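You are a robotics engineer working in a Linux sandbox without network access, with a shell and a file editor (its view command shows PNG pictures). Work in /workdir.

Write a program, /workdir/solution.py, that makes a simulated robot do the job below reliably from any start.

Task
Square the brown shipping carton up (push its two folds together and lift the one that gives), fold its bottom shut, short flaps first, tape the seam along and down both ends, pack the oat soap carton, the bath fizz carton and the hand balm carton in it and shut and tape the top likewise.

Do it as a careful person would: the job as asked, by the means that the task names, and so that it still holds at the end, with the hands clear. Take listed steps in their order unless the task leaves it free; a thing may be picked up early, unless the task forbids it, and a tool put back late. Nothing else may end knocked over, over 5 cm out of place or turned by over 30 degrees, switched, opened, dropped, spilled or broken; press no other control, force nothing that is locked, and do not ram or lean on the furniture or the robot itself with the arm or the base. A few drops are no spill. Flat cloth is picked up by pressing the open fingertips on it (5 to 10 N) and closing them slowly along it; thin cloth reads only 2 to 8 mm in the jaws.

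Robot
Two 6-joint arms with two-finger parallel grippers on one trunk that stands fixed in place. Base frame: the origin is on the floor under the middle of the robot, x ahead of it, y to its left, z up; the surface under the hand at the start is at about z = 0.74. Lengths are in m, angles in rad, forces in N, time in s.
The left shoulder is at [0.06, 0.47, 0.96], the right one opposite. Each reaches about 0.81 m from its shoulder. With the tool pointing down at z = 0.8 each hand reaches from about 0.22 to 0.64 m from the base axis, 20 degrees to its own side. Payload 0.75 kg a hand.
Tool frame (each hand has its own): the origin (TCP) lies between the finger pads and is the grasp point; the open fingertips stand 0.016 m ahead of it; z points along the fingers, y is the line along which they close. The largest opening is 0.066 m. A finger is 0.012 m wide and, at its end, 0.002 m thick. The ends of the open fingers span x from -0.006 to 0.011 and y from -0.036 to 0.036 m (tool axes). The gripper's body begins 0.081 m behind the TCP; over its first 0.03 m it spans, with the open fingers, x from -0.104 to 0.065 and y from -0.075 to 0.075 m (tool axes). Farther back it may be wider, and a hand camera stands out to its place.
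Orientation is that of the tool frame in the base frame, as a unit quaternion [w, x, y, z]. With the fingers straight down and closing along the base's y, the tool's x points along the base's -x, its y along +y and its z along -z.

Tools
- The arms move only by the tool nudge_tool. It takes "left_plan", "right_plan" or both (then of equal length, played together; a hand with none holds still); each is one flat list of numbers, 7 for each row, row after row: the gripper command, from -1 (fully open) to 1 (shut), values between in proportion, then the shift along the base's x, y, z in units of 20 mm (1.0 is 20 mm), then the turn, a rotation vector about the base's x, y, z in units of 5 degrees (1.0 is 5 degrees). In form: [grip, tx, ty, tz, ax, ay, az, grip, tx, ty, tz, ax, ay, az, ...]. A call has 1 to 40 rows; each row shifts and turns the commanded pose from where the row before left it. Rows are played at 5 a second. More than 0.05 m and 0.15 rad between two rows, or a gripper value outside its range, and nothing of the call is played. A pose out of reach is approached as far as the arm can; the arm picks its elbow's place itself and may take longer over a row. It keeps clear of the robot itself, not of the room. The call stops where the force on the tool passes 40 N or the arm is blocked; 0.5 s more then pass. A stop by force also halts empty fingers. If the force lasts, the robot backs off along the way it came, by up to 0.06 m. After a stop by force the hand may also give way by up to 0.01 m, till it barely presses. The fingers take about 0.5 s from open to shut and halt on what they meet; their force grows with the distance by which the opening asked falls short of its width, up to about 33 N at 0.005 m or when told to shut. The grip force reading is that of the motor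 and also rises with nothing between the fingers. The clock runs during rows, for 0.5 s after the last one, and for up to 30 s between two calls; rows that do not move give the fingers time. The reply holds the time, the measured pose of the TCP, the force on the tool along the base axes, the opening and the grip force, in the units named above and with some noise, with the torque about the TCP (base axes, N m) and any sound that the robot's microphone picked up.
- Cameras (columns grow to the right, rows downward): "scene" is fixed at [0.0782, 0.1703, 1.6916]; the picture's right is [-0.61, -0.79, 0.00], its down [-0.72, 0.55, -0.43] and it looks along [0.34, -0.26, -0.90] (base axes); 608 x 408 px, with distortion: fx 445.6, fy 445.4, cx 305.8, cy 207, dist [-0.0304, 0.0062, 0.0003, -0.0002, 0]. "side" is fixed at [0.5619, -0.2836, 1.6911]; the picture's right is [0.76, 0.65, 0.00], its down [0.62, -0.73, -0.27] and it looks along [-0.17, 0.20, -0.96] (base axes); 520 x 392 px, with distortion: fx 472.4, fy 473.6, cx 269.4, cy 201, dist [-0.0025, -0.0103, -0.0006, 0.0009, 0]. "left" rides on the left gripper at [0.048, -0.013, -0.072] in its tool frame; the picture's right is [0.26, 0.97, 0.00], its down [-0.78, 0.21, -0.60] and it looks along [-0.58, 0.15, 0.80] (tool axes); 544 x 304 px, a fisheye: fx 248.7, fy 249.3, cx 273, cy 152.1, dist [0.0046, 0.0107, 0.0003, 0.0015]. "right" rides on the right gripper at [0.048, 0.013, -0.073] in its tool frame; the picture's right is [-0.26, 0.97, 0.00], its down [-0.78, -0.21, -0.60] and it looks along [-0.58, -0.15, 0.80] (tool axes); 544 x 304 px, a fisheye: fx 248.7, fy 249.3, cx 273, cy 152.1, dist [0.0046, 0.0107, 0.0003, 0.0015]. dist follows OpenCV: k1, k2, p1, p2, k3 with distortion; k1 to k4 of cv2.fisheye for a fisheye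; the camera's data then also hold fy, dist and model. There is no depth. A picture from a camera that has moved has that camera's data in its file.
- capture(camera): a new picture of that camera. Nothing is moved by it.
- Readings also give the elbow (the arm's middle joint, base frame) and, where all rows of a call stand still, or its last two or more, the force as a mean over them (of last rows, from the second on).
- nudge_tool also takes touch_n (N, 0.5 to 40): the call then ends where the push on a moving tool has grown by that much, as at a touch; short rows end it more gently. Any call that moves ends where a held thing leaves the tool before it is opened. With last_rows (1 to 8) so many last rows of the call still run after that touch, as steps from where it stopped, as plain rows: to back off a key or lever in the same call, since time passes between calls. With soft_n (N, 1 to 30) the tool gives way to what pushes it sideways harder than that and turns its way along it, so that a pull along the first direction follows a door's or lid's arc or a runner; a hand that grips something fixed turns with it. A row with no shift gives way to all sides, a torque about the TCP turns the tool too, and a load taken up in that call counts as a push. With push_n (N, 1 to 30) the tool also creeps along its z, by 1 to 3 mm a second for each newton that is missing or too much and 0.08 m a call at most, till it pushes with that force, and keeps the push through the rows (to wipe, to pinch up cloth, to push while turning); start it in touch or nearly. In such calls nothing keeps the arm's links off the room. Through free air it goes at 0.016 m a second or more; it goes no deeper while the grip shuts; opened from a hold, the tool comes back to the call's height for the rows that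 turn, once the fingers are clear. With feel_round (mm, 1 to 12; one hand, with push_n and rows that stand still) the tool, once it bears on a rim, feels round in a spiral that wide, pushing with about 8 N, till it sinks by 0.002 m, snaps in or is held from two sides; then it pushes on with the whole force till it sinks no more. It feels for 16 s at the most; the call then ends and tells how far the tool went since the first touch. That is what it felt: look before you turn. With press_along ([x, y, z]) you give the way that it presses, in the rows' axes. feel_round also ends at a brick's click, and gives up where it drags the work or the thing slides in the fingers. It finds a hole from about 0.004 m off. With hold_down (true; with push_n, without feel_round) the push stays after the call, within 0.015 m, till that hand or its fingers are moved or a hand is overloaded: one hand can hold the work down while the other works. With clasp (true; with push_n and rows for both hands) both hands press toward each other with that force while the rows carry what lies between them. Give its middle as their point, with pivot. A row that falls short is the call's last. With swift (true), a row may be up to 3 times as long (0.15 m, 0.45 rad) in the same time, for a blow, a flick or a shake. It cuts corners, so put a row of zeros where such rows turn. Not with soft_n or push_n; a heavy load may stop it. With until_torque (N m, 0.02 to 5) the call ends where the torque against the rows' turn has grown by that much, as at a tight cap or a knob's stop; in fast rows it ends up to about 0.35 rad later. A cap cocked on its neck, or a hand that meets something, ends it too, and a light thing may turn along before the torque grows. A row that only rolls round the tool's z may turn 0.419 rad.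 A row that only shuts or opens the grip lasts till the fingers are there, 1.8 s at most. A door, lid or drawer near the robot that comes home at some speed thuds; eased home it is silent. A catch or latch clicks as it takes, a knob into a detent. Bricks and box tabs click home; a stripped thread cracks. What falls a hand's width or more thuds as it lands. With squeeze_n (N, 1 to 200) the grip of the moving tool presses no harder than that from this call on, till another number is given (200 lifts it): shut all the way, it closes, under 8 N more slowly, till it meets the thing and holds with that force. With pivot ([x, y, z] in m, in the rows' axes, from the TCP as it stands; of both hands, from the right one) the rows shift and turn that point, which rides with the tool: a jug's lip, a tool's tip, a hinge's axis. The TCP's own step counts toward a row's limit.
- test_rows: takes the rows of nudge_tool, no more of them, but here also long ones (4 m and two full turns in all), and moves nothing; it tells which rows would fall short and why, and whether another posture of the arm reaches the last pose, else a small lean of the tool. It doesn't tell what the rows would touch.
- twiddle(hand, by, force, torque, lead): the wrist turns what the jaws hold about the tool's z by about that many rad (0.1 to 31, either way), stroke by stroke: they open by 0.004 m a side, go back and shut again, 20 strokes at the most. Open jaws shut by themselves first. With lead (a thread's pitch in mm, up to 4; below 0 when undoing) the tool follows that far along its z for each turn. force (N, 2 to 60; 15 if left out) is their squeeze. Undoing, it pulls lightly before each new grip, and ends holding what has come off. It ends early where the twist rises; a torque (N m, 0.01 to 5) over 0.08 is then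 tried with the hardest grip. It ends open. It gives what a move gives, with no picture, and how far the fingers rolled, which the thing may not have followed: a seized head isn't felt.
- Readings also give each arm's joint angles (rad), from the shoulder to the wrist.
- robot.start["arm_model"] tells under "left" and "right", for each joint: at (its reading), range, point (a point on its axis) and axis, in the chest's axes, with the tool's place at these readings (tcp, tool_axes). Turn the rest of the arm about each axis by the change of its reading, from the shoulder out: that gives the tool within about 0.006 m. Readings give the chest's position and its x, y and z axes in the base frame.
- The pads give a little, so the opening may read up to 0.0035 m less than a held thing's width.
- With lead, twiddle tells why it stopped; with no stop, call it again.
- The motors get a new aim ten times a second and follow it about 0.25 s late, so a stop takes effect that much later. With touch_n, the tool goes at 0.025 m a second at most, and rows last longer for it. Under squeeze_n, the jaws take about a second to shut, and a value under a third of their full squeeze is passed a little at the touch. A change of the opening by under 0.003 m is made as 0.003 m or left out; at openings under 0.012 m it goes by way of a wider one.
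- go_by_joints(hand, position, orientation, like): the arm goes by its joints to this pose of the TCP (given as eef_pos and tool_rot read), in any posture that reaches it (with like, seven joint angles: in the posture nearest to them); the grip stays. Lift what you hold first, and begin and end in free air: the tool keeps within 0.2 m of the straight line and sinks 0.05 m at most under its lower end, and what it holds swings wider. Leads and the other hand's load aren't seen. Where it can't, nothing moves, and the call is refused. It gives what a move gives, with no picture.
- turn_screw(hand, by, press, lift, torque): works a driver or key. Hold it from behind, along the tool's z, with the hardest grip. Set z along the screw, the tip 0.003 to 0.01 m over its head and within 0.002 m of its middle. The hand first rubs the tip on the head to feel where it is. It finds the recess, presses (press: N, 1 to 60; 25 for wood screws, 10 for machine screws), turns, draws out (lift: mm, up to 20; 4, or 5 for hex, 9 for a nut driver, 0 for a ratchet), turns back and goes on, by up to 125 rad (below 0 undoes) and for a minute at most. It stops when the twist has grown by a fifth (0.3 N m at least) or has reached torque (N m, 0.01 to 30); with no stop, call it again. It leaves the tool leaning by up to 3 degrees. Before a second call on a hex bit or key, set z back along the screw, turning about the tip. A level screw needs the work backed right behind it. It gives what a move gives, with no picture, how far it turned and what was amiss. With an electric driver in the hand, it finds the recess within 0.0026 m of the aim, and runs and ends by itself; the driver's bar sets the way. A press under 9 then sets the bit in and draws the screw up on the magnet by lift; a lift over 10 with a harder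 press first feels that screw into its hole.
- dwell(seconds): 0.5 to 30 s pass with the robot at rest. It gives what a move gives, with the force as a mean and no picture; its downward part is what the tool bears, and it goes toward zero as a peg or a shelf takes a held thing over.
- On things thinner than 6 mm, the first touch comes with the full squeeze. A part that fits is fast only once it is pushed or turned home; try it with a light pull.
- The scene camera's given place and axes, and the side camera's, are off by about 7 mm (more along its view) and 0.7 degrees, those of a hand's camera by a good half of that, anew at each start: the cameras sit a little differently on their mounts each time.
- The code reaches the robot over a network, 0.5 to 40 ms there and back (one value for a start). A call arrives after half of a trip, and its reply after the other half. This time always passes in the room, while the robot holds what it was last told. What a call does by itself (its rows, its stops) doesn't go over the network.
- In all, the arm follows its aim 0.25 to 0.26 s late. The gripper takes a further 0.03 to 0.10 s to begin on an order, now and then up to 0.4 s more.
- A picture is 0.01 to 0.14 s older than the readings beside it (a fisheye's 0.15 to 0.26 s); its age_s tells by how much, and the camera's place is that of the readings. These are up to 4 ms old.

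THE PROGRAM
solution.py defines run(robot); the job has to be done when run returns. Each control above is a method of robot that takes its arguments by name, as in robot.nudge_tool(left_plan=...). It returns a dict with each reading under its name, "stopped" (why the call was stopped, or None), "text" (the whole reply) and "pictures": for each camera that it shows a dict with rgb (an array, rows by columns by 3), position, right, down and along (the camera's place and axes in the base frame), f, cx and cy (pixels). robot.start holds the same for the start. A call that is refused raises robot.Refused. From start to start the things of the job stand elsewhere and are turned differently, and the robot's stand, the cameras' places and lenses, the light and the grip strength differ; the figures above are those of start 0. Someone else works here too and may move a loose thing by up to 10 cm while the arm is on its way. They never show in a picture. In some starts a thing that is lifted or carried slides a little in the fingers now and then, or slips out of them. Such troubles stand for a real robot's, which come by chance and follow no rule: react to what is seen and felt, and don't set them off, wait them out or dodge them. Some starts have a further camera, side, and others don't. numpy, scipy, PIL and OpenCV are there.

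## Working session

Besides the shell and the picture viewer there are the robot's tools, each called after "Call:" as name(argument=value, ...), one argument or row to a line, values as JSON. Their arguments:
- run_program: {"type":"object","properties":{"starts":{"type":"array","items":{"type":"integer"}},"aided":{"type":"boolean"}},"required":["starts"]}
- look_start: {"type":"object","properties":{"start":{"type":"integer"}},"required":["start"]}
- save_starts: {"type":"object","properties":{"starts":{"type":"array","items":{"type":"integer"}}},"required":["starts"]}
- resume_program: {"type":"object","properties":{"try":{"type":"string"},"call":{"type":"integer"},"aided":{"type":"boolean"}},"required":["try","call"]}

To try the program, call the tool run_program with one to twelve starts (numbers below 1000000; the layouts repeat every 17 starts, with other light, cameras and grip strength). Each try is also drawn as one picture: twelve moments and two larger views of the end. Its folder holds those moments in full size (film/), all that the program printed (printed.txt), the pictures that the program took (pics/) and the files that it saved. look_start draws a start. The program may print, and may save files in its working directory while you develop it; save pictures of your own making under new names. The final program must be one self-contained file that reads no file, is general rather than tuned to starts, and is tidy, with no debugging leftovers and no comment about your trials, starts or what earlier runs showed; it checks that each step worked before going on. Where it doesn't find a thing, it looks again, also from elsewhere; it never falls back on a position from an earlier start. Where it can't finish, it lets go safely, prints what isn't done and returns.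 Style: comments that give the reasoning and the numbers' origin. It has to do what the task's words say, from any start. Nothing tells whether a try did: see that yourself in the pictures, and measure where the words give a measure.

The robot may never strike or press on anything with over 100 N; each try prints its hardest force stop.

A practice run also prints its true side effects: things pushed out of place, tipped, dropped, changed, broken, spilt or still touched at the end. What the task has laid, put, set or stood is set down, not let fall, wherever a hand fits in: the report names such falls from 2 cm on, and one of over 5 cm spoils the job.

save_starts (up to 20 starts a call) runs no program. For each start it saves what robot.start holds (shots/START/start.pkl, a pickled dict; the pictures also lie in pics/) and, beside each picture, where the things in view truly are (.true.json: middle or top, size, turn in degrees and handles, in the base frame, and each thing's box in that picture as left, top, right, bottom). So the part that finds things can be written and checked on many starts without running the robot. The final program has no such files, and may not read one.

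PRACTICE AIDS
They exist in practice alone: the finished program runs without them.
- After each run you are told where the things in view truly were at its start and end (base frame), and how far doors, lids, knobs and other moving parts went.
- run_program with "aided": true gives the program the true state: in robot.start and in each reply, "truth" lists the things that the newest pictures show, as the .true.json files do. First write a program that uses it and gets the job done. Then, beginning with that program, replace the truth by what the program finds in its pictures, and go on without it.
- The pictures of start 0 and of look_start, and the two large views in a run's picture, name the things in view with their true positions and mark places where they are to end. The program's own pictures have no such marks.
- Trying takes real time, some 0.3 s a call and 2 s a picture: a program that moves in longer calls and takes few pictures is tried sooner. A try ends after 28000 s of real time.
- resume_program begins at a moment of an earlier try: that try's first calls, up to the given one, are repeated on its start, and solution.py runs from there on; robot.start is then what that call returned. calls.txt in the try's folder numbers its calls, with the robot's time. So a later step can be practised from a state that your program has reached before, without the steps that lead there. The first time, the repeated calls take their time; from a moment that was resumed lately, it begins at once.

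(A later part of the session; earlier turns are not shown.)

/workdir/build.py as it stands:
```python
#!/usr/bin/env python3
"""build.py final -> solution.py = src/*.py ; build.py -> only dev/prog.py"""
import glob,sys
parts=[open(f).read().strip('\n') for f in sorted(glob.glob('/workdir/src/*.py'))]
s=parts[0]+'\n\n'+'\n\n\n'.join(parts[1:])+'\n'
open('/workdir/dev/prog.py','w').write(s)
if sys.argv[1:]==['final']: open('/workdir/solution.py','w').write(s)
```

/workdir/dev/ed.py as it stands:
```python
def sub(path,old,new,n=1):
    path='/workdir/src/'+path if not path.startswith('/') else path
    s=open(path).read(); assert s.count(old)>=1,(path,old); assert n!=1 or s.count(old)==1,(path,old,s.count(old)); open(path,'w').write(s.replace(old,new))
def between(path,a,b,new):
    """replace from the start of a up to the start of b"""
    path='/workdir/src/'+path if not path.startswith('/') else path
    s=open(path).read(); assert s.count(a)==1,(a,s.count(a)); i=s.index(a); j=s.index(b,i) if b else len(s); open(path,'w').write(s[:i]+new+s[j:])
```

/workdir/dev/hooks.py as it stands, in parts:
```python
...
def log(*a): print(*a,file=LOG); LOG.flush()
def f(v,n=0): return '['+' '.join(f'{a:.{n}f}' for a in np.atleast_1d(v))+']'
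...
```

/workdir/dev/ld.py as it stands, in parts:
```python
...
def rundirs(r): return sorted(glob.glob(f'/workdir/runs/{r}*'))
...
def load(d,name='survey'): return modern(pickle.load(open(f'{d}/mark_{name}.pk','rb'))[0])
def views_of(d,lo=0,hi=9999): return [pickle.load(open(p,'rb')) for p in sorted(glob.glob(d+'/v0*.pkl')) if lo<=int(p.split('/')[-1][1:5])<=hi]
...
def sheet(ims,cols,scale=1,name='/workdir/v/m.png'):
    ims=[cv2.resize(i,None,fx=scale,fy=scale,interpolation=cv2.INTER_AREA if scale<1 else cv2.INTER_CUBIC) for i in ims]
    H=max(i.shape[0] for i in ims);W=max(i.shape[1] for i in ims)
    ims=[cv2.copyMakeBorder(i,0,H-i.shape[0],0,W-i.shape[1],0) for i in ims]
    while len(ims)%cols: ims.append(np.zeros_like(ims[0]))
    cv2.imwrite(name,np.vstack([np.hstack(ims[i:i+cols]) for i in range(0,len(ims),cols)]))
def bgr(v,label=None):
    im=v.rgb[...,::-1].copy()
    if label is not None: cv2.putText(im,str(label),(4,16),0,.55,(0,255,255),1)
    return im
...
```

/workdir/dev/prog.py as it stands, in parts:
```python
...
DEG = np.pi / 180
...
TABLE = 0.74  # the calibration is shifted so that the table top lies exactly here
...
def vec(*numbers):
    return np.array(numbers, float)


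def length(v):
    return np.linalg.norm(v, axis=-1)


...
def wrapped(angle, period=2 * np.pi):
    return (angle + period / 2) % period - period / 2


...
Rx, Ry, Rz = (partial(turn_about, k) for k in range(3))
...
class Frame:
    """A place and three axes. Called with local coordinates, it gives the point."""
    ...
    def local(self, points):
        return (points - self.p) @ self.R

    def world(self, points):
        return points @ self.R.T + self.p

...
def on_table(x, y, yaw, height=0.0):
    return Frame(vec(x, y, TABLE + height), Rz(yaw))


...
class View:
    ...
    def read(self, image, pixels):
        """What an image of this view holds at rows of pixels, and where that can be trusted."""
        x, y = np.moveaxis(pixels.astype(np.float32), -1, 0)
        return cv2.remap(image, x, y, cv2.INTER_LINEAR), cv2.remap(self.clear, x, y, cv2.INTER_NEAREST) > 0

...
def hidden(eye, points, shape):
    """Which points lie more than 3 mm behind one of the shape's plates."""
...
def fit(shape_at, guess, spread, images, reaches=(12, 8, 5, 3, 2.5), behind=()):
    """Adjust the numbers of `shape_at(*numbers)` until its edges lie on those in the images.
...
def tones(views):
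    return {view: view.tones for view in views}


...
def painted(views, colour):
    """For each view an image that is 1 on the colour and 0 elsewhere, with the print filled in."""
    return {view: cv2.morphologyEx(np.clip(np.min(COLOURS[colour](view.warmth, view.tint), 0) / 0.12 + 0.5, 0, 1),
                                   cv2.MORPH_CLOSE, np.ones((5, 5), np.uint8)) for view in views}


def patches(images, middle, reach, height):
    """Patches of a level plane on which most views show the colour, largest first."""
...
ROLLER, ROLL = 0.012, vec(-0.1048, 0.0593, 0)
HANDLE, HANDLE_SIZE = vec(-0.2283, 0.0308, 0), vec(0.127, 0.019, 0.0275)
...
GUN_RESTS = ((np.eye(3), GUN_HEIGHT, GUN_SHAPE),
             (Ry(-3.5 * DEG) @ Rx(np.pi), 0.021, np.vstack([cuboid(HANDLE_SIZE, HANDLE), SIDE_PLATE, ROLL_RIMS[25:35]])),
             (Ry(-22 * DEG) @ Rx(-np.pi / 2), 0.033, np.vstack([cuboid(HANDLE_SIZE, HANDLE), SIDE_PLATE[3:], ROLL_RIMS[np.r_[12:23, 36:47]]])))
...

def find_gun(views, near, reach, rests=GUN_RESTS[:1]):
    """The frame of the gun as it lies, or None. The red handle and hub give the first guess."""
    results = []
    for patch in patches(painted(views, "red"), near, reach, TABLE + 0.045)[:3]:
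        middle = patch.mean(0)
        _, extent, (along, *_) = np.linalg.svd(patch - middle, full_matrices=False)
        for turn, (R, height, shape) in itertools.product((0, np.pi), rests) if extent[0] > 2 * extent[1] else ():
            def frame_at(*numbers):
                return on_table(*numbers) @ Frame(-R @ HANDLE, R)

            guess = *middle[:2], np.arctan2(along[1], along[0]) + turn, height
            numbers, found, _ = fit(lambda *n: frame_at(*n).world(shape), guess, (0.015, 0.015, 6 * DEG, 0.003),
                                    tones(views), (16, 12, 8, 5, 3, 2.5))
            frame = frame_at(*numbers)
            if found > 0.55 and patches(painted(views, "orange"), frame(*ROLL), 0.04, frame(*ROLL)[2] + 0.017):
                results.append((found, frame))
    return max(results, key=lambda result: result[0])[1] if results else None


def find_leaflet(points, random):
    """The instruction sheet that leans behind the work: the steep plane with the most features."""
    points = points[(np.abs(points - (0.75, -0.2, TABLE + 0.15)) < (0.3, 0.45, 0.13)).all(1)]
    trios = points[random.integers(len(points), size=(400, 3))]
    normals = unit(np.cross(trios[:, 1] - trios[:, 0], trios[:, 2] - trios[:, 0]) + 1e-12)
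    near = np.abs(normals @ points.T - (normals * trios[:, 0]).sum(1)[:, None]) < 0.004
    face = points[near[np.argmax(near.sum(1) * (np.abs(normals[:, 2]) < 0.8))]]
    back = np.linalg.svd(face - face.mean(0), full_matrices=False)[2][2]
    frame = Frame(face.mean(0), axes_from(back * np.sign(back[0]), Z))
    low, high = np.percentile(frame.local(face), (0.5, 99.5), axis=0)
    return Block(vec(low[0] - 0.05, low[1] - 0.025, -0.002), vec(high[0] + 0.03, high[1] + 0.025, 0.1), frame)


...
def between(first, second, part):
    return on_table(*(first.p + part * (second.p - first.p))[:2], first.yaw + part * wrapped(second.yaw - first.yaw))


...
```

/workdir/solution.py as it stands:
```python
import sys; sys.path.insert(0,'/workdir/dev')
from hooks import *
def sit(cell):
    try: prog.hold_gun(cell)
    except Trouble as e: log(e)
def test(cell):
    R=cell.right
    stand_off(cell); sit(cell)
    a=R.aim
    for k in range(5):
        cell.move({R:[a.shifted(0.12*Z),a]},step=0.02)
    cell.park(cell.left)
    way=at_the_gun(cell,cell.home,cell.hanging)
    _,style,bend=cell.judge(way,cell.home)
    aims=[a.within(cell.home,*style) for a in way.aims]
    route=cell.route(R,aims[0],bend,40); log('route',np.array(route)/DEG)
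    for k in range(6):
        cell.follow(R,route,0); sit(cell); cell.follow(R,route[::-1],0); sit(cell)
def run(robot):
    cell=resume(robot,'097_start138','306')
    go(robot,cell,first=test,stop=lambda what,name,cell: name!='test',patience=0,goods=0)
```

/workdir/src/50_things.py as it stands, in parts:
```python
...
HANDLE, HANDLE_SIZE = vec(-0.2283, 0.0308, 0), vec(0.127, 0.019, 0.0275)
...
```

View /workdir/v/m.png

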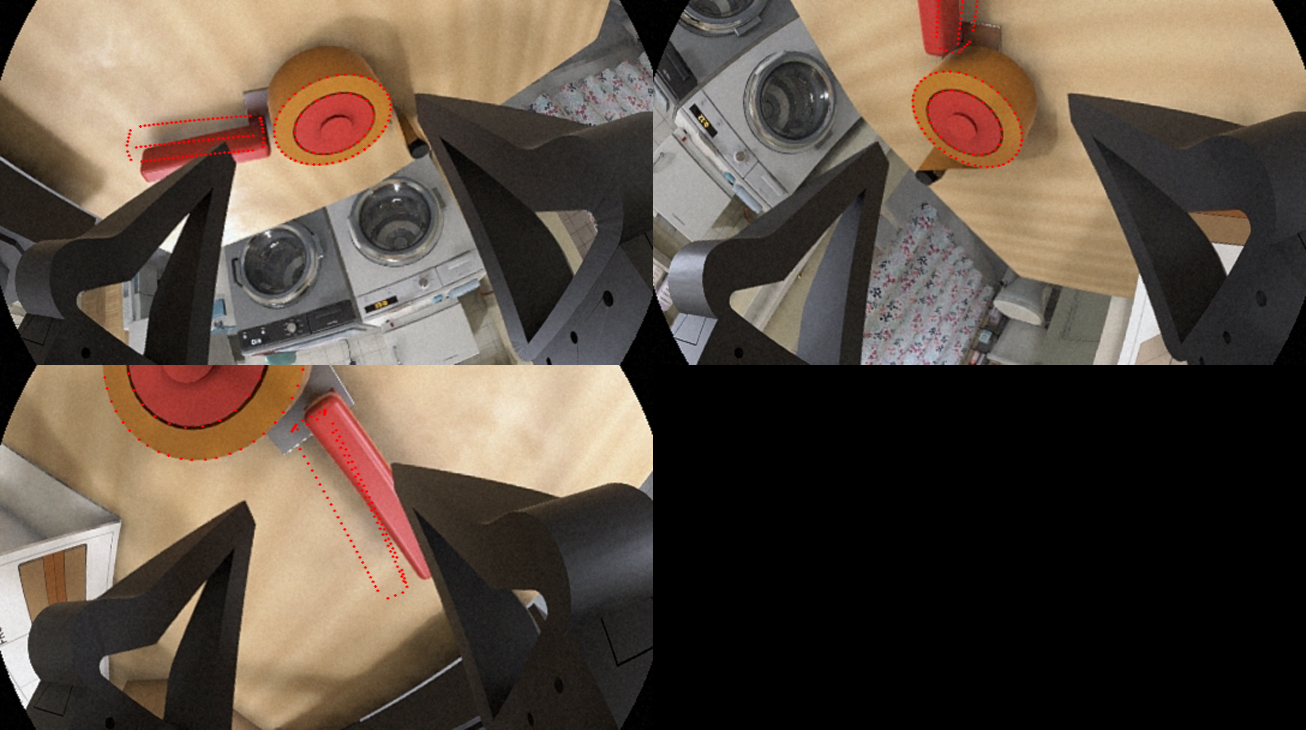

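```bash
cd /workdir/dev && cat src/../../src/40_vision.py 2>/dev/null | head -5; sed -n 60,182p ../src/40_vision.py
```

```text
def edge_candidates(view, image, points, tangents, reach):
    """Look across each point's edge, `reach` pixels either way, for steps in the image.

    Returns the unit normals in the picture, the steps' offsets and weights, and which points
    could be looked at.
    """
    pixels = view.pixels(points)
    along = view.pixels(points + 0.001 * tangents) - pixels
    normals = unit(along[:, ::-1] * (1, -1) + 1e-9)
    offsets = np.arange(-reach - 1.5, reach + 1.6, 0.5)
    across = pixels[:, None] + normals[:, None] * offsets[:, None]
    strips, valid = zip(*(view.read(image, across + k * normals[:, None, ::-1] * (1, -1)) for k in (-2, 0, 2)))
    strip, valid = np.atleast_3d(np.mean(strips, 0)), np.all(valid, 0)
    steps = length(strip[:, 4:] - strip[:, :-4]) * (valid[:, 4:] & valid[:, :-4])
    before, step, after = steps[:, :-2], steps[:, 1:-1], steps[:, 2:]
    peak = (step >= before) & (step > after) & (before > 0) & (after > 0)
    refined = offsets[3:-3] + 0.25 * peak * (before - after) / np.minimum(before - 2 * step + after, -1e-6)
    # Steps under 0.04 are grain; above 0.2 they all count much the same.
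    weights = peak * np.clip((step - 0.04) / (step + 0.1), 0, 1)
    return normals, refined, weights, valid[:, len(offsets) // 2] & (length(along) > 0.15)


def fit(shape_at, guess, spread, images, reaches=(12, 8, 5, 3, 2.5), behind=()):
    """Adjust the numbers of `shape_at(*numbers)` until its edges lie on those in the images.

    `spread` is how far off each guess may be, `images` maps views to what is searched in them,
    and `behind` holds further plates that block the sight. Returns the numbers, the share of
    the visible edges that was found, and the numbers' uncertainty.
    """
    numbers, spread = np.array(guess, float), np.array(spread, float)
    for reach in reaches:
        shape = shape_at(*numbers)
        spots = stations(shape, 0.007)
        points, tangents = points_on(shape, *spots)
        nudged = np.array([points_on(shape_at(*(numbers + 0.001 * step)), *spots)[0] for step in np.diag(spread)])
        rows = []
        for view, image in images.items():
            seen = ~hidden(view.eye.p, points, np.array([*shape, *behind])) & (view.eye.local(points)[:, 2] > 0.02)
            if seen.any():
                normals, offsets, weights, usable = edge_candidates(view, image, points[seen], tangents[seen], reach)
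                J = ((view.pixels(nudged[:, seen]) - view.pixels(points[seen])) * normals).sum(2).T / 0.001
                if usable.any():
                    rows.append((J[usable], offsets[usable], weights[usable]))
        if not rows:
            return numbers, 0.0, spread
        J, offsets, weights = map(np.vstack, zip(*rows))
        change = np.zeros(len(numbers))
        for blur in np.geomspace(0.6 * reach, max(0.8, 0.2 * reach), 6):
            likely = weights * np.exp(-0.5 * ((offsets - (J @ change)[:, None]) / blur) ** 2)
            weighted = J.T / (likely.sum(1) + 0.15) / (2 * blur) ** 2
            normal = weighted * likely.sum(1) @ J + np.eye(len(numbers))
            change = np.linalg.solve(normal, weighted @ (likely * offsets).sum(1) - (numbers - guess) / spread)
        numbers = numbers + change * spread
    found = (likely.max(1) > 0.15).sum() / (len(likely) + 10)
    return numbers, found, spread * np.sqrt(np.diag(np.linalg.inv(normal)))


def tones(views):
    return {view: view.tones for view in views}


def level_grid(middle, reach, height, cell):
    steps = np.arange(-round(reach / cell), round(reach / cell) + 1) * cell
    return np.stack(np.broadcast_arrays(middle[0] + steps[:, None], middle[1] + steps, height), -1)


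def likely_places(shape, views, middle, reach, yaws, count=4):
    """The best (x, y, yaw) for a shape on the table, by trying all within `reach` of `middle`.

    The pictures are laid onto the plane of each level edge. A step there counts for the shape
    if it runs the edge's way, and against it if it runs across, so that clutter cancels.
    """
    cell = 0.003
    points, tangents = points_on(shape, *stations(shape, 0.015))
    level = np.abs(tangents[:, 2]) < 0.1
    points, tangents = points[level], tangents[level]
    span = 2 * round(reach / cell) + 1
    margin = int(length(points[:, :2]).max() / cell) + 1
    heights, layers = (points[:, 2] / 0.008).round(), {}
    for height in set(heights):
        grid = level_grid(middle, reach + margin * cell, TABLE + points[heights == height, 2].mean(), cell)
        total, seen = np.zeros(grid.shape[:2]), 1
        for view in views:
            image, valid = view.read(cv2.GaussianBlur(view.tones, (0, 0), 1), view.pixels(grid))
            valid = cv2.erode(valid.astype(np.uint8), np.ones((3, 3), np.uint8))
            slope = np.gradient(image, axis=0) + 1j * np.gradient(image, axis=1)
            total, seen = total + valid * (slope ** 2).sum(2) / (length(slope) ** 2 + 0.04 ** 2), seen + valid
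        layers[height] = gaussian_filter(total / seen, 1.2)
    scores = np.zeros((len(yaws), span, span))
    for score, yaw in zip(scores, yaws):
        cells = (points @ Rz(yaw).T / cell).round().astype(int) + margin
        turns = np.exp(-2j * (np.arctan2(tangents[:, 1], tangents[:, 0]) + yaw))
        for (i, j, _), turn, height in zip(cells, turns, heights):
            score -= (layers[height][i:i + span, j:j + span] * turn).real
    peaks = np.argwhere(scores == maximum_filter(scores, (5, 9, 9)))
    best = peaks[np.argsort(-scores[tuple(peaks.T)])[:count]]
    return [(*(middle[:2] + (peak[1:] - span // 2) * cell), yaws[peak[0]]) for peak in best]


# Each colour is a set of conditions on warmth and tint, met where they are above zero.
COLOURS = {"yellow": lambda w, t: (-0.11 - t, (w - 0.3) / 2, t + 0.43 * w + 0.12),
           "purple": lambda w, t: (t - 0.13, 0.05 - w),
           "teal": lambda w, t: ((-0.35 - w) / 2, -0.15 - t),
           "red": lambda w, t: ((t - 0.25) / 2, (w - 0.5) / 2),
           "orange": lambda w, t: ((w - 0.75) / 2, t + 0.17)}


def painted(views, colour):
    """For each view an image that is 1 on the colour and 0 elsewhere, with the print filled in."""
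    return {view: cv2.morphologyEx(np.clip(np.min(COLOURS[colour](view.warmth, view.tint), 0) / 0.12 + 0.5, 0, 1),
                                   cv2.MORPH_CLOSE, np.ones((5, 5), np.uint8)) for view in views}


def patches(images, middle, reach, height):
    """Patches of a level plane on which most views show the colour, largest first."""
    grid = level_grid(middle, reach, height, 0.004)
    votes, seen = np.zeros(grid.shape[:2]), 0.3
    for view, image in images.items():
        colour, valid = view.read(image, view.pixels(grid))
        valid = valid * unit(view.eye.p - grid)[..., 2] ** 2  # steep views tell the most
        votes, seen = votes + valid * colour, seen + valid
    count, labels = cv2.connectedComponents((votes / seen > 0.5).astype(np.uint8))
    return sorted((grid[labels == k] for k in range(1, count) if (labels == k).sum() > 25), key=len, reverse=True)
```

```bash
cd /workdir/dev && cp prog.py /tmp/prog_old.py && cat > /tmp/e2.py <<'EOF'
exec(open('/workdir/dev/ed.py').read())
between('50_things.py','def find_gun(','def find_leaflet(','''def fit_gun(views, guess, shape):
    """The share of the gun's edges that the views show near a guessed frame, and its frame.

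    The round roll fits at any turn, and one edge of the handle can be taken for the other,
    8 degrees away. So the first fit is tried again at that turn to either side.
    """
    def frame_at(*numbers):
        return Frame(guess(*ROLL) + numbers[:3], Rz(numbers[3])) @ Frame(-guess.R @ ROLL, guess.R)

    def fitted(numbers, spread, reaches):
        return fit(lambda *n: frame_at(*n).world(shape), numbers, (spread, spread, 0.003, 7 * spread), tones(views), reaches)

    first = fitted(np.zeros(4), 0.018, (16, 12, 8, 5))[0]
    numbers, found, _ = max((fitted(first + (0, 0, 0, turn * DEG), 0.008, (8, 5, 3, 2.5)) for turn in (0, -8, 8)),
                            key=lambda result: result[1])
    return found, frame_at(*numbers)


def find_gun(views, near, reach, rests=GUN_RESTS[:1]):
    """The frame of the gun as it lies, or None. The red handle and hub give the first guess."""
    results = []
    for patch in patches(painted(views, "red"), near, reach, TABLE + 0.045)[:3]:
        middle = patch.mean(0)
        _, extent, (along, *_) = np.linalg.svd(patch - middle, full_matrices=False)
        for turn, (R, height, shape) in itertools.product((0, np.pi), rests) if extent[0] > 2 * extent[1] else ():
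            handle = on_table(*middle[:2], np.arctan2(along[1], along[0]) + turn, height)
            found, frame = fit_gun(views, handle @ Frame(-R @ HANDLE, R), shape)
            if found > 0.55 and patches(painted(views, "orange"), frame(*ROLL), 0.04, frame(*ROLL)[2] + 0.017):
                results.append((found, frame))
    return max(results, key=lambda result: result[0])[1] if results else None


''')
EOF
python3 /tmp/e2.py; cd ..; ./build.py; cat > dev/guneval.py <<'EOF'
exec(open('/workdir/dev/ld.py').read())
import importlib.util,multiprocessing as mp
sp=importlib.util.spec_from_file_location('old','/tmp/prog_old.py'); old=importlib.util.module_from_spec(sp); sys.modules['old']=old; sp.loader.exec_module(old)
def job(d):
    out=[]; L=open(d+'/log.txt').read()
    ps=sorted(glob.glob(d+'/v0*_right.pkl')); vs=[]
    for p in ps:
        if int(p.split('/')[-1][1:5])<70: continue
        v=pickle.load(open(p,'rb')); t=v.truth.get('red tape gun')
        if t and t['centre'][2]<.8:
            c=v.eye.local(vec(*t['centre']))
            if .2<length(c)<.4 and c[2]/length(c)>.93: vs.append((v,t))
    i=0
    while i+1<len(vs):
        (a,t),(b,u)=vs[i:i+2]
        if b.n-a.n<7 and t['centre']==u['centre']:
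            r=[]
            for m in old,prog:
                t0=time.time(); g=m.find_gun([a,b],vec(*t['centre']),.21,m.GUN_RESTS)
                r.append((np.nan,np.nan,time.time()-t0) if g is None else (length((g(-.1448,.0503,0)-t['centre'])[:2])*1e3,wrapped(g.yaw-t['yaw']*DEG)/DEG,time.time()-t0))
            out.append((d[-12:],b.n,t['tilt'],*r)); i+=2
        else: i+=1
    return out
if __name__=='__main__':
    R=[x for o in mp.Pool(6).map(job,rundirs('097')+rundirs('092')+rundirs('096')+rundirs('095')) for x in o]
    A=np.array([[*r[3],*r[4]] for r in R]); print(len(R),'none',np.isnan(A[:,0]).sum(),np.isnan(A[:,3]).sum(),'median',np.nanmedian(abs(A),0))
    for r in R:
        if not(abs(r[3][1])<3 and abs(r[4][1])<3): print(r[0],r[1],r[2],f(r[3],1),f(r[4],1))
EOF
nproc; cd dev; OMP_NUM_THREADS=1 timeout 550 python3 guneval.py
```

```text
2
111 none 37 37 median [6.2073 0.6154 0.6039 6.2244 0.6337 1.4084]
097_start130 340 0 [nan nan 0.7] [nan nan 1.3]
097_start130 421 0 [nan nan 0.4] [nan nan 1.5]
097_start130 929 0 [nan nan 0.4] [nan nan 2.0]
097_start131 264 0 [nan nan 0.5] [nan nan 1.4]
097_start131 354 0 [nan nan 0.4] [nan nan 1.0]
097_start131 923 0 [nan nan 0.8] [nan nan 1.5]
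097_start132 860 0 [nan nan 0.9] [nan nan 1.8]
097_start133 287 0 [nan nan 0.7] [nan nan 1.6]
097_start133 761 0 [nan nan 0.0] [nan nan 0.0]
097_start133 768 0 [nan nan 0.4] [nan nan 1.3]
097_start134 366 0 [9.7 -9.2 0.6] [6.5 0.7 1.7]
097_start134 397 0 [nan nan 0.8] [nan nan 2.1]
097_start135 861 0 [nan nan 0.0] [nan nan 0.0]
097_start136 288 0 [nan nan 0.3] [nan nan 0.9]
097_start136 344 0 [nan nan 0.2] [nan nan 0.7]
097_start138 336 90 [nan nan 1.2] [nan nan 2.3]
097_start139 266 0 [nan nan 0.6] [nan nan 1.4]
097_start139 356 0 [nan nan 0.9] [nan nan 2.3]
097_start139 889 0 [nan nan 0.3] [nan nan 0.5]
097_start141 266 0 [nan nan 0.0] [nan nan 0.0]
097_start141 462 0 [nan nan 1.5] [nan nan 4.6]
097_start141 557 0 [nan nan 1.8] [nan nan 3.5]
097_start141 621 0 [nan nan 0.9] [nan nan 1.8]
097_start141 780 0 [nan nan 0.5] [nan nan 1.1]
092_start118 377 0 [nan nan 0.8] [nan nan 0.5]
092_start118 458 0 [nan nan 0.2] [nan nan 0.5]
092_start118 890 0 [nan nan 0.7] [nan nan 1.8]
092_start119 319 0 [nan nan 0.8] [nan nan 2.1]
092_start119 325 0 [nan nan 0.8] [nan nan 0.5]
092_start119 331 0 [nan nan 0.0] [nan nan 0.0]
092_start120 425 0 [169.7 -179.1 1.0] [169.7 -179.1 2.2]
092_start121 337 0 [nan nan 0.5] [nan nan 1.8]
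092_start123 240 0 [nan nan 0.5] [nan nan 0.9]
092_start123 322 0 [nan nan 0.4] [nan nan 1.7]
092_start123 823 0 [nan nan 0.5] [nan nan 1.6]
092_start124 340 0 [nan nan 0.7] [nan nan 1.1]
092_start124 835 0 [nan nan 0.4] [nan nan 1.4]
092_start127 783 0 [nan nan 0.7] [nan nan 1.7]
092_start129 630 0 [nan nan 0.4] [nan nan 0.5]
```

```bash
cd /workdir/dev && cat > /tmp/t2.py <<'EOF'
exec(open('/workdir/dev/ld.py').read())
ims=[]
for r,n in (('097_start130',340),('097_start130',421),('097_start131',264),('097_start132',860),('097_start133',761),('097_start136',288),('097_start139',266),('097_start141',557),('092_start120',425)):
    d=rundirs(r)[0]; vs=[v for v in views_of(d,n-7,n) if v.arm.name=='right'][-2:]; t=vs[-1].truth['red tape gun']
    P=patches(painted(vs,'red'),vec(*t['centre']),.21,TABLE+.045); o=[]
    for p in P[:3]:
        m=p.mean(0); _,e,(a,*_)=np.linalg.svd(p-m,full_matrices=False); o.append(f"n{len(p)} ratio {e[0]/e[1]:.1f}")
    G=Frame(vec(*t['centre'][:2],TABLE+GUN_HEIGHT),Rz(t['yaw']*DEG))@Frame(-vec(-.1448,.0503,0),np.eye(3))
    fd,g=fit_gun(vs,G,GUN_SHAPE)
    print(r,n,o,'found from truth %.2f'%fd,'orange',len(patches(painted(vs,'orange'),g(*ROLL),.04,g(*ROLL)[2]+.017)))
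    ims+=[bgr(v,v.n) for v in vs]
sheet(ims[:12],4,.55)
EOF
python3 /tmp/t2.py
```

```text
097_start130 340 ['n248 ratio 1.1', 'n176 ratio 2.9'] found from truth 0.87 orange 1
097_start130 421 ['n261 ratio 1.1', 'n73 ratio 2.7'] found from truth 0.85 orange 1
097_start131 264 ['n254 ratio 1.1', 'n122 ratio 2.1'] found from truth 0.81 orange 1
097_start132 860 ['n256 ratio 1.1', 'n68 ratio 2.8'] found from truth 0.86 orange 1
097_start133 761 ['n248 ratio 1.1', 'n209 ratio 1.9'] found from truth 0.88 orange 1
097_start136 288 ['n253 ratio 1.1', 'n68 ratio 2.5'] found from truth 0.79 orange 1
097_start139 266 ['n251 ratio 1.1', 'n94 ratio 2.1'] found from truth 0.80 orange 1
097_start141 557 ['n246 ratio 1.1', 'n84 ratio 3.1', 'n62 ratio 2.0'] found from truth 0.88 orange 1
092_start120 425 ['n252 ratio 1.1', 'n190 ratio 3.1'] found from truth 0.83 orange 1
```

View /workdir/v/m.png

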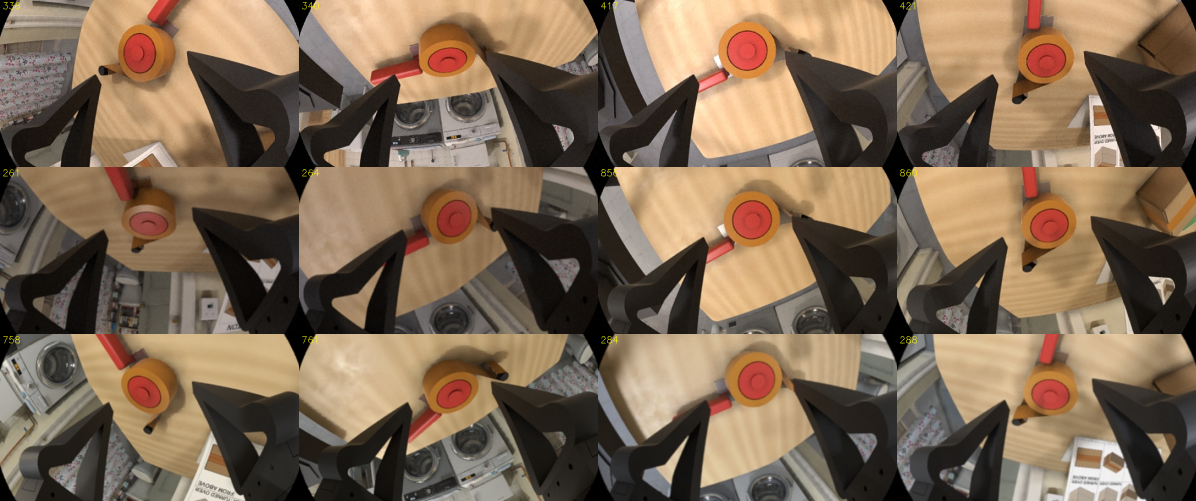

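```bash
cd /workdir/dev && cat > /tmp/e3.py <<'EOF'
exec(open('/workdir/dev/ed.py').read())
between('50_things.py','def find_gun(','def find_leaflet(','''def find_gun(views, near, reach, rests=GUN_RESTS[:1]):
    """The frame of the gun as it lies, or None. The first guess comes from the red handle: from
    its front end, since its tail is often hidden."""
    results, front = [], HANDLE + HANDLE_SIZE * X / 2
    for patch in patches(painted(views, "red"), near, reach, TABLE + 0.045)[:3]:
        middle = patch.mean(0)
        _, extent, (along, *_) = np.linalg.svd(patch - middle, full_matrices=False)
        for ahead, (R, height, shape) in itertools.product((along, -along), rests) if extent[0] > 1.5 * extent[1] else ():
            end = on_table(*(middle + ((patch - middle) @ ahead).max() * ahead)[:2], np.arctan2(ahead[1], ahead[0]), height)
            found, frame = fit_gun(views, end @ Frame(-R @ front + (R @ (front - HANDLE)) * Z, R), shape)
            if found > 0.55 and patches(painted(views, "orange"), frame(*ROLL), 0.04, frame(*ROLL)[2] + 0.017):
                results.append((found, frame))
    return max(results, key=lambda result: result[0])[1] if results else None


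''')
EOF
python3 /tmp/e3.py; cd ..; ./build.py; cd dev; sed -i 's/mp.Pool(6)/mp.Pool(2)/' guneval.py; OMP_NUM_THREADS=1 timeout 570 python3 guneval.py | awk 'NR==1 || !/nan nan [0-9.]+\] \[[0-9]\.[0-9] -?[0-2]\./'
```

```text
111 none 37 3 median [6.2073 0.6154 0.1843 5.9805 0.5555 0.4534]
097_start132 860 0 [nan nan 0.2] [10.3 -0.7 0.5]
097_start134 366 0 [9.7 -9.2 0.2] [6.5 0.7 0.4]
097_start138 336 90 [nan nan 0.4] [nan nan 0.9]
097_start139 889 0 [nan nan 0.2] [nan nan 0.5]
097_start141 266 0 [nan nan 0.0] [12.5 -1.1 0.5]
097_start141 462 0 [nan nan 0.3] [12.0 -0.7 0.8]
097_start141 557 0 [nan nan 0.3] [12.8 -0.3 0.8]
097_start141 621 0 [nan nan 0.2] [11.7 -0.9 0.4]
097_start141 780 0 [nan nan 0.2] [11.7 -1.6 0.4]
092_start119 331 0 [nan nan 0.0] [nan nan 0.0]
092_start120 425 0 [169.7 -179.1 0.2] [10.3 0.4 0.4]
092_start124 340 0 [nan nan 0.2] [11.9 -1.0 0.5]
092_start124 835 0 [nan nan 0.2] [12.4 -0.6 0.4]
```

```bash
cd /workdir/dev && cat > /tmp/e4.py <<'EOF'
exec(open('/workdir/dev/ed.py').read())
sub('50_things.py','''    results, front = [], HANDLE + HANDLE_SIZE * X / 2
''','''    results = []
''')
sub('50_things.py','''            end = on_table(*(middle + ((patch - middle) @ ahead).max() * ahead)[:2], np.arctan2(ahead[1], ahead[0]), height)
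            found, frame = fit_gun(views, end @ Frame(-R @ front + (R @ (front - HANDLE)) * Z, R), shape)
''','''            x, y, _ = middle + (((patch - middle) @ ahead).max() - HANDLE_SIZE[0] / 2) * ahead
            found, frame = fit_gun(views, on_table(x, y, np.arctan2(ahead[1], ahead[0]), height) @ Frame(-R @ HANDLE, R), shape)
''')
EOF
python3 /tmp/e4.py; cd ..; ./build.py; cd dev; OMP_NUM_THREADS=1 timeout 570 python3 guneval.py | head -1; cat far2.py; cd ..; f(){ awk -v lo=$2 -v hi=$3 '{ if ($1 ~ /^#/) {n=substr($1,2)+0}; if (n>=lo && n<=hi) print }' runs/097_start$1/log.txt | grep -v MARK | sed -E 's/C\[.*red/red/' | cut -c1-${4:-150}; echo; }; f 141 286 336 140
```

```text
111 none 37 3 median [6.2073 0.6154 0.2026 5.9805 0.5562 0.4944]
exec(open('/workdir/dev/far.py').read().split('for p in sorted')[0])
for p in sorted(sum((glob.glob(f'/workdir/runs/{r}*/log.txt') for r in sys.argv[1:]),[])):
    for t in rows(p):
        R=t['rows']; ls=[i for i,r in enumerate(R) if r[2]=='l']
        if t['res']=='TROUBLE' or len(ls)<3: continue
        a=ls[-2]; b=ls[-3]; yaw=t['C0'][3]*np.pi/180; M=np.array([[np.cos(yaw),-np.sin(yaw),0],[np.sin(yaw),np.cos(yaw),0],[0,0,1]])
        s=''
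        for r in R[b+1:a]:
            e=r[4]@M; F=r[6]@M
            s+=f" {'B' if r[1].startswith('bear') else 'T' if r[1].endswith('70') else ' '}{e[0]:2.0f},{e[1]:2.0f},{e[2]:2.0f} F{F[2]:2.0f}{'r' if 'rip' in r[8] else ' '}|"
        d=(np.array(t['C1'][:3])-t['C0'][:3])@M*1e3
        print(p.split('/')[-2][9:],f"{t['n']:4d}",f"{t['res']:4s}",s,f"d{d[0]:.0f},{d[1]:.0f},{t['C1'][3]-t['C0'][3]:.0f}")
#286 nu init:43 t398 r[0.447 -0.582 0.891] e[-5 -1 -9][0 1 0] F[3 -1 -4] w22 
#287 ca init:43 t398   red [0.494, -0.549, 0.89] y15 t28
   grip [47.2 3.3 1.4 2.2]
DID fetch_gun
#288 nu stand_off:1999 t402 r[0.448 -0.547 0.947] e[1 1 1][0 -0 0] F[3 -1 -4] w22 
#289 nu stand_off:1999 t406 r[0.438 -0.514 0.993] e[-2 1 -1][0 0 -0] F[3 -0 -3] w22 
#290 nu run_tape:2009 t410 r[0.521 -0.263 1.075] e[-3 2 3][0 -0 0] F[-3 -1 -6] w22 
#291 nu init:43 t411 r[0.521 -0.263 1.075] e[-3 2 3][0 -0 0] F[-3 -1 -5] w22 
#292 ca init:43 t411   red [0.528, -0.286, 1.034] y-112 t90
   grip [47.1 2.8 1.4 1.9]
#293 nu run_tape:2039 t414 l[0.318 -0.145 0.923] e[4 2 5][0 -0 0] F[2 -2 29] w66 | r[0.510 -0.248 1.046] e[1 -1 -2][-0 0 -0] F[4 1 -4] w22 
#294 nu run_tape:2040 t415 r[0.507 -0.247 1.046] e[-3 1 -1][0 0 0] F[2 1 -4] w22 
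#295 nu run_tape:2040 t416 r[0.509 -0.247 1.047] e[-1 -0 -0][0 0 -0] F[1 -0 -5] w22 
#296 nu lead:2023 t418 r[0.481 -0.229 1.052] e[-1 1 1][-0 -0 1] F[7 -1 -3] w22  heard: rip
#297 nu bear:515 t419 r[0.479 -0.227 1.052] e[-3 3 1][0 -0 1] F[6 -2 -4] w23 
#298 nu lead:2023 t422 r[0.479 -0.225 1.098] e[-4 6 2][0 0 0] F[3 -2 -5] w23  heard: rip
#299 nu lead:2023 t424 r[0.484 -0.229 1.125] e[-9 11 9][1 0 -0] F[-4 -1 -6] w22 
#300 nu lead:2023 t426 r[0.464 -0.214 1.119] e[-3 6 2][0 0 -0] F[3 2 -2] w22 
#301 nu lead:2026 t428 r[0.466 -0.219 1.121] e[0 1 4][0 0 -0] F[-2 0 -6] w22 
#302 nu lead:2023 t429 l[0.318 -0.145 0.924] e[5 3 5][0 -0 0] F[0 -0 12] w66 
#303 nu lead:2023 t431 r[0.470 -0.221 1.115] e[4 -2 2][0 0 -0] F[3 1 8] w22  heard: rip
#304 nu lead:2023 t434 r[0.426 -0.193 1.114] e[0 -2 2][-0 1 -0] F[3 1 5] w22  heard: rip, rip
#305 nu lead:2023 t436 l[0.312 -0.146 0.954] e[-2 1 -4][1 0 -0] F[1 -0 -1] w66 
#306 nu lead:2023 t439 l[0.406 -0.060 0.978] e[2 3 1][0 -1 0] F[-2 3 0] w51 
#307 nu lead:2023 t444 r[0.347 -0.143 1.114] e[-3 -0 1][0 1 -0] F[2 1 5] w22  heard: rip, rip, rip
#308 nu bear:515 t445 r[0.347 -0.143 1.114] e[-2 0 1][0 1 -1] F[2 1 4] w22 
#309 nu lead:2023 t449 l[0.375 -0.130 0.925] e[-4 -0 7][-1 -0 -1] F[-4 3 19] w51 
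#310 nu bear:515 t450 l[0.377 -0.129 0.925] e[-3 0 7][0 -1 -1] F[-1 1 14] w51 
#311 nu lead:2023 t458 r[0.217 -0.059 1.096] e[3 -1 1][0 0 0] F[-0 -1 2] w22  heard: rip
#312 nu lead:2023 t462 r[0.169 -0.028 1.047] e[1 -3 -3][-0 0 0] F[1 -2 1] w22 
#313 nu bear:515 t463 r[0.168 -0.027 1.045] e[1 -3 -4][-0 0 0] F[-2 1 4] w22 
#314 nu bear:515 t464 r[0.168 -0.027 1.043] e[2 -3 -5][-1 -0 0] F[-1 0 4] w22 
#315 nu lead:2023 t466 r[0.156 -0.020 1.041] e[2 -5 -9][-1 0 0] F[2 -4 0] w22 
#316 nu lead:2026 t467 r[0.153 -0.017 1.041] e[-1 -2 -9][-0 0 -0] F[1 -4 1] w22  heard: rip
#317 nu lead:2023 t469 r[0.132 -0.006 1.038] e[-1 -1 -4][1 0 0] F[1 -2 -4] w22 
#318 nu lead:2023 t470 l[0.377 -0.129 0.925] e[-2 0 7][0 -1 -1] F[2 -2 30] w51 
#319 nu lead:2023 t472 r[0.134 -0.005 1.031] e[-1 -1 -4][1 0 -0] F[-0 0 -3] w22 
#320 nu lead:2023 t474 r[0.146 -0.012 1.026] e[1 -2 -7][0 -0 -0] F[-4 5 -4] w23 
#321 nu bear:515 t475 r[0.146 -0.012 1.027] e[1 -2 -7][0 -0 -0] F[-3 1 -5] w23 
#322 nu lead:2023 t478 r[0.148 -0.012 0.990] e[1 -2 -7][1 0 -1] F[-3 3 -3] w23 
#323 nu lead:2023 t479 r[0.162 -0.021 1.001] e[3 -4 -9][0 -0 -1] F[-3 4 -5] w23 
#324 nu lead:2023 t481 r[0.169 -0.025 1.006] e[3 -5 -9][-0 -0 -2] F[-2 4 -6] w23 
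#325 nu lead:2023 t482 r[0.174 -0.029 1.013] e[4 -4 -8][-0 -1 -1] F[-3 5 -3] w23 
#326 nu lead:2023 t483 r[0.179 -0.033 1.020] e[3 -3 -6][-0 -1 -0] F[-3 5 -3] w23 
#327 nu lead:2023 t485 r[0.184 -0.036 1.027] e[2 -2 -5][-0 -1 -0] F[-3 5 -3] w23 
#328 nu lead:2023 t486 r[0.190 -0.040 1.032] e[0 0 -5][0 -0 -0] F[-4 6 -2] w23 
#329 nu lead:2023 t487 r[0.196 -0.044 1.038] e[-1 1 -4][0 -0 -0] F[-4 7 -2] w23 
#330 nu lead:2023 t489 r[0.201 -0.048 1.043] e[-3 3 -3][0 -0 0] F[-4 6 -0] w23 
#331 nu lead:2023 t490 r[0.208 -0.052 1.047] e[-3 6 -2][1 -0 0] F[-5 6 -0] w23 
#332 nu lead:2023 t494 r[0.163 -0.024 1.015] e[2 -7 -8][1 0 -2] F[-1 -2 -4] w23  heard: snap
#333 nu lead:2023 t498 r[0.185 -0.036 1.147] e[1 -0 -3][-0 -0 -0] F[0 -0 -5] w22 
#334 nu lead:2023 t502 l[0.377 -0.129 0.965] e[-2 0 -4][1 0 -0] F[0 -0 -1] w51 
DID run_tape
#335 nu stand_off:1999 t504 r[0.170 -0.052 1.163] e[-2 -2 1][0 0 -0] F[-0 -4 -7] w22 
#336 nu stand_off:1999 t506 r[0.171 -0.054 1.254] e[-1 -3 1][0 0 -0] F[1 -2 -8] w22 
```

```bash
cd /workdir/dev && cat > /tmp/t3.py <<'EOF'
exec(open('/workdir/dev/ld.py').read())
ims=[]
for r,lo,hi in (('097_start141',362,386),('092_start118',425,470),('092_start129',310,350)):
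    d=rundirs(r)[0]; vs=[v for v in views_of(d,lo,hi) if v.arm.name=='left'][-2:]
    ims+=[bgr(v,f'{r[-3:]} {v.n}') for v in vs]
sheet(ims,2,1.1)
EOF
python3 /tmp/t3.py; grep -n "does not cover" ../runs/092_start118/log.txt ../runs/092_start129/log.txt ../runs/092_start119/log.txt| head; grep -B1 "does not cover" ../runs/092_start118/log.txt ../runs/092_start129/log.txt | grep -oE "start[0-9]+/log.txt-#[0-9]+"
```

```text
../runs/092_start118/log.txt:536:PRINT The tape does not cover the seam and both ends.
../runs/092_start118/log.txt:711:PRINT The tape does not cover the seam and both ends.
../runs/092_start118/log.txt:856:PRINT The tape does not cover the seam and both ends.
../runs/092_start118/log.txt:945:PRINT The tape does not cover the seam and both ends.
../runs/092_start129/log.txt:406:PRINT The tape does not cover the seam and both ends.
../runs/092_start129/log.txt:587:PRINT The tape does not cover the seam and both ends.
start118/log.txt-#491
start118/log.txt-#641
start118/log.txt-#756
start118/log.txt-#827
start129/log.txt-#369
start129/log.txt-#514
```

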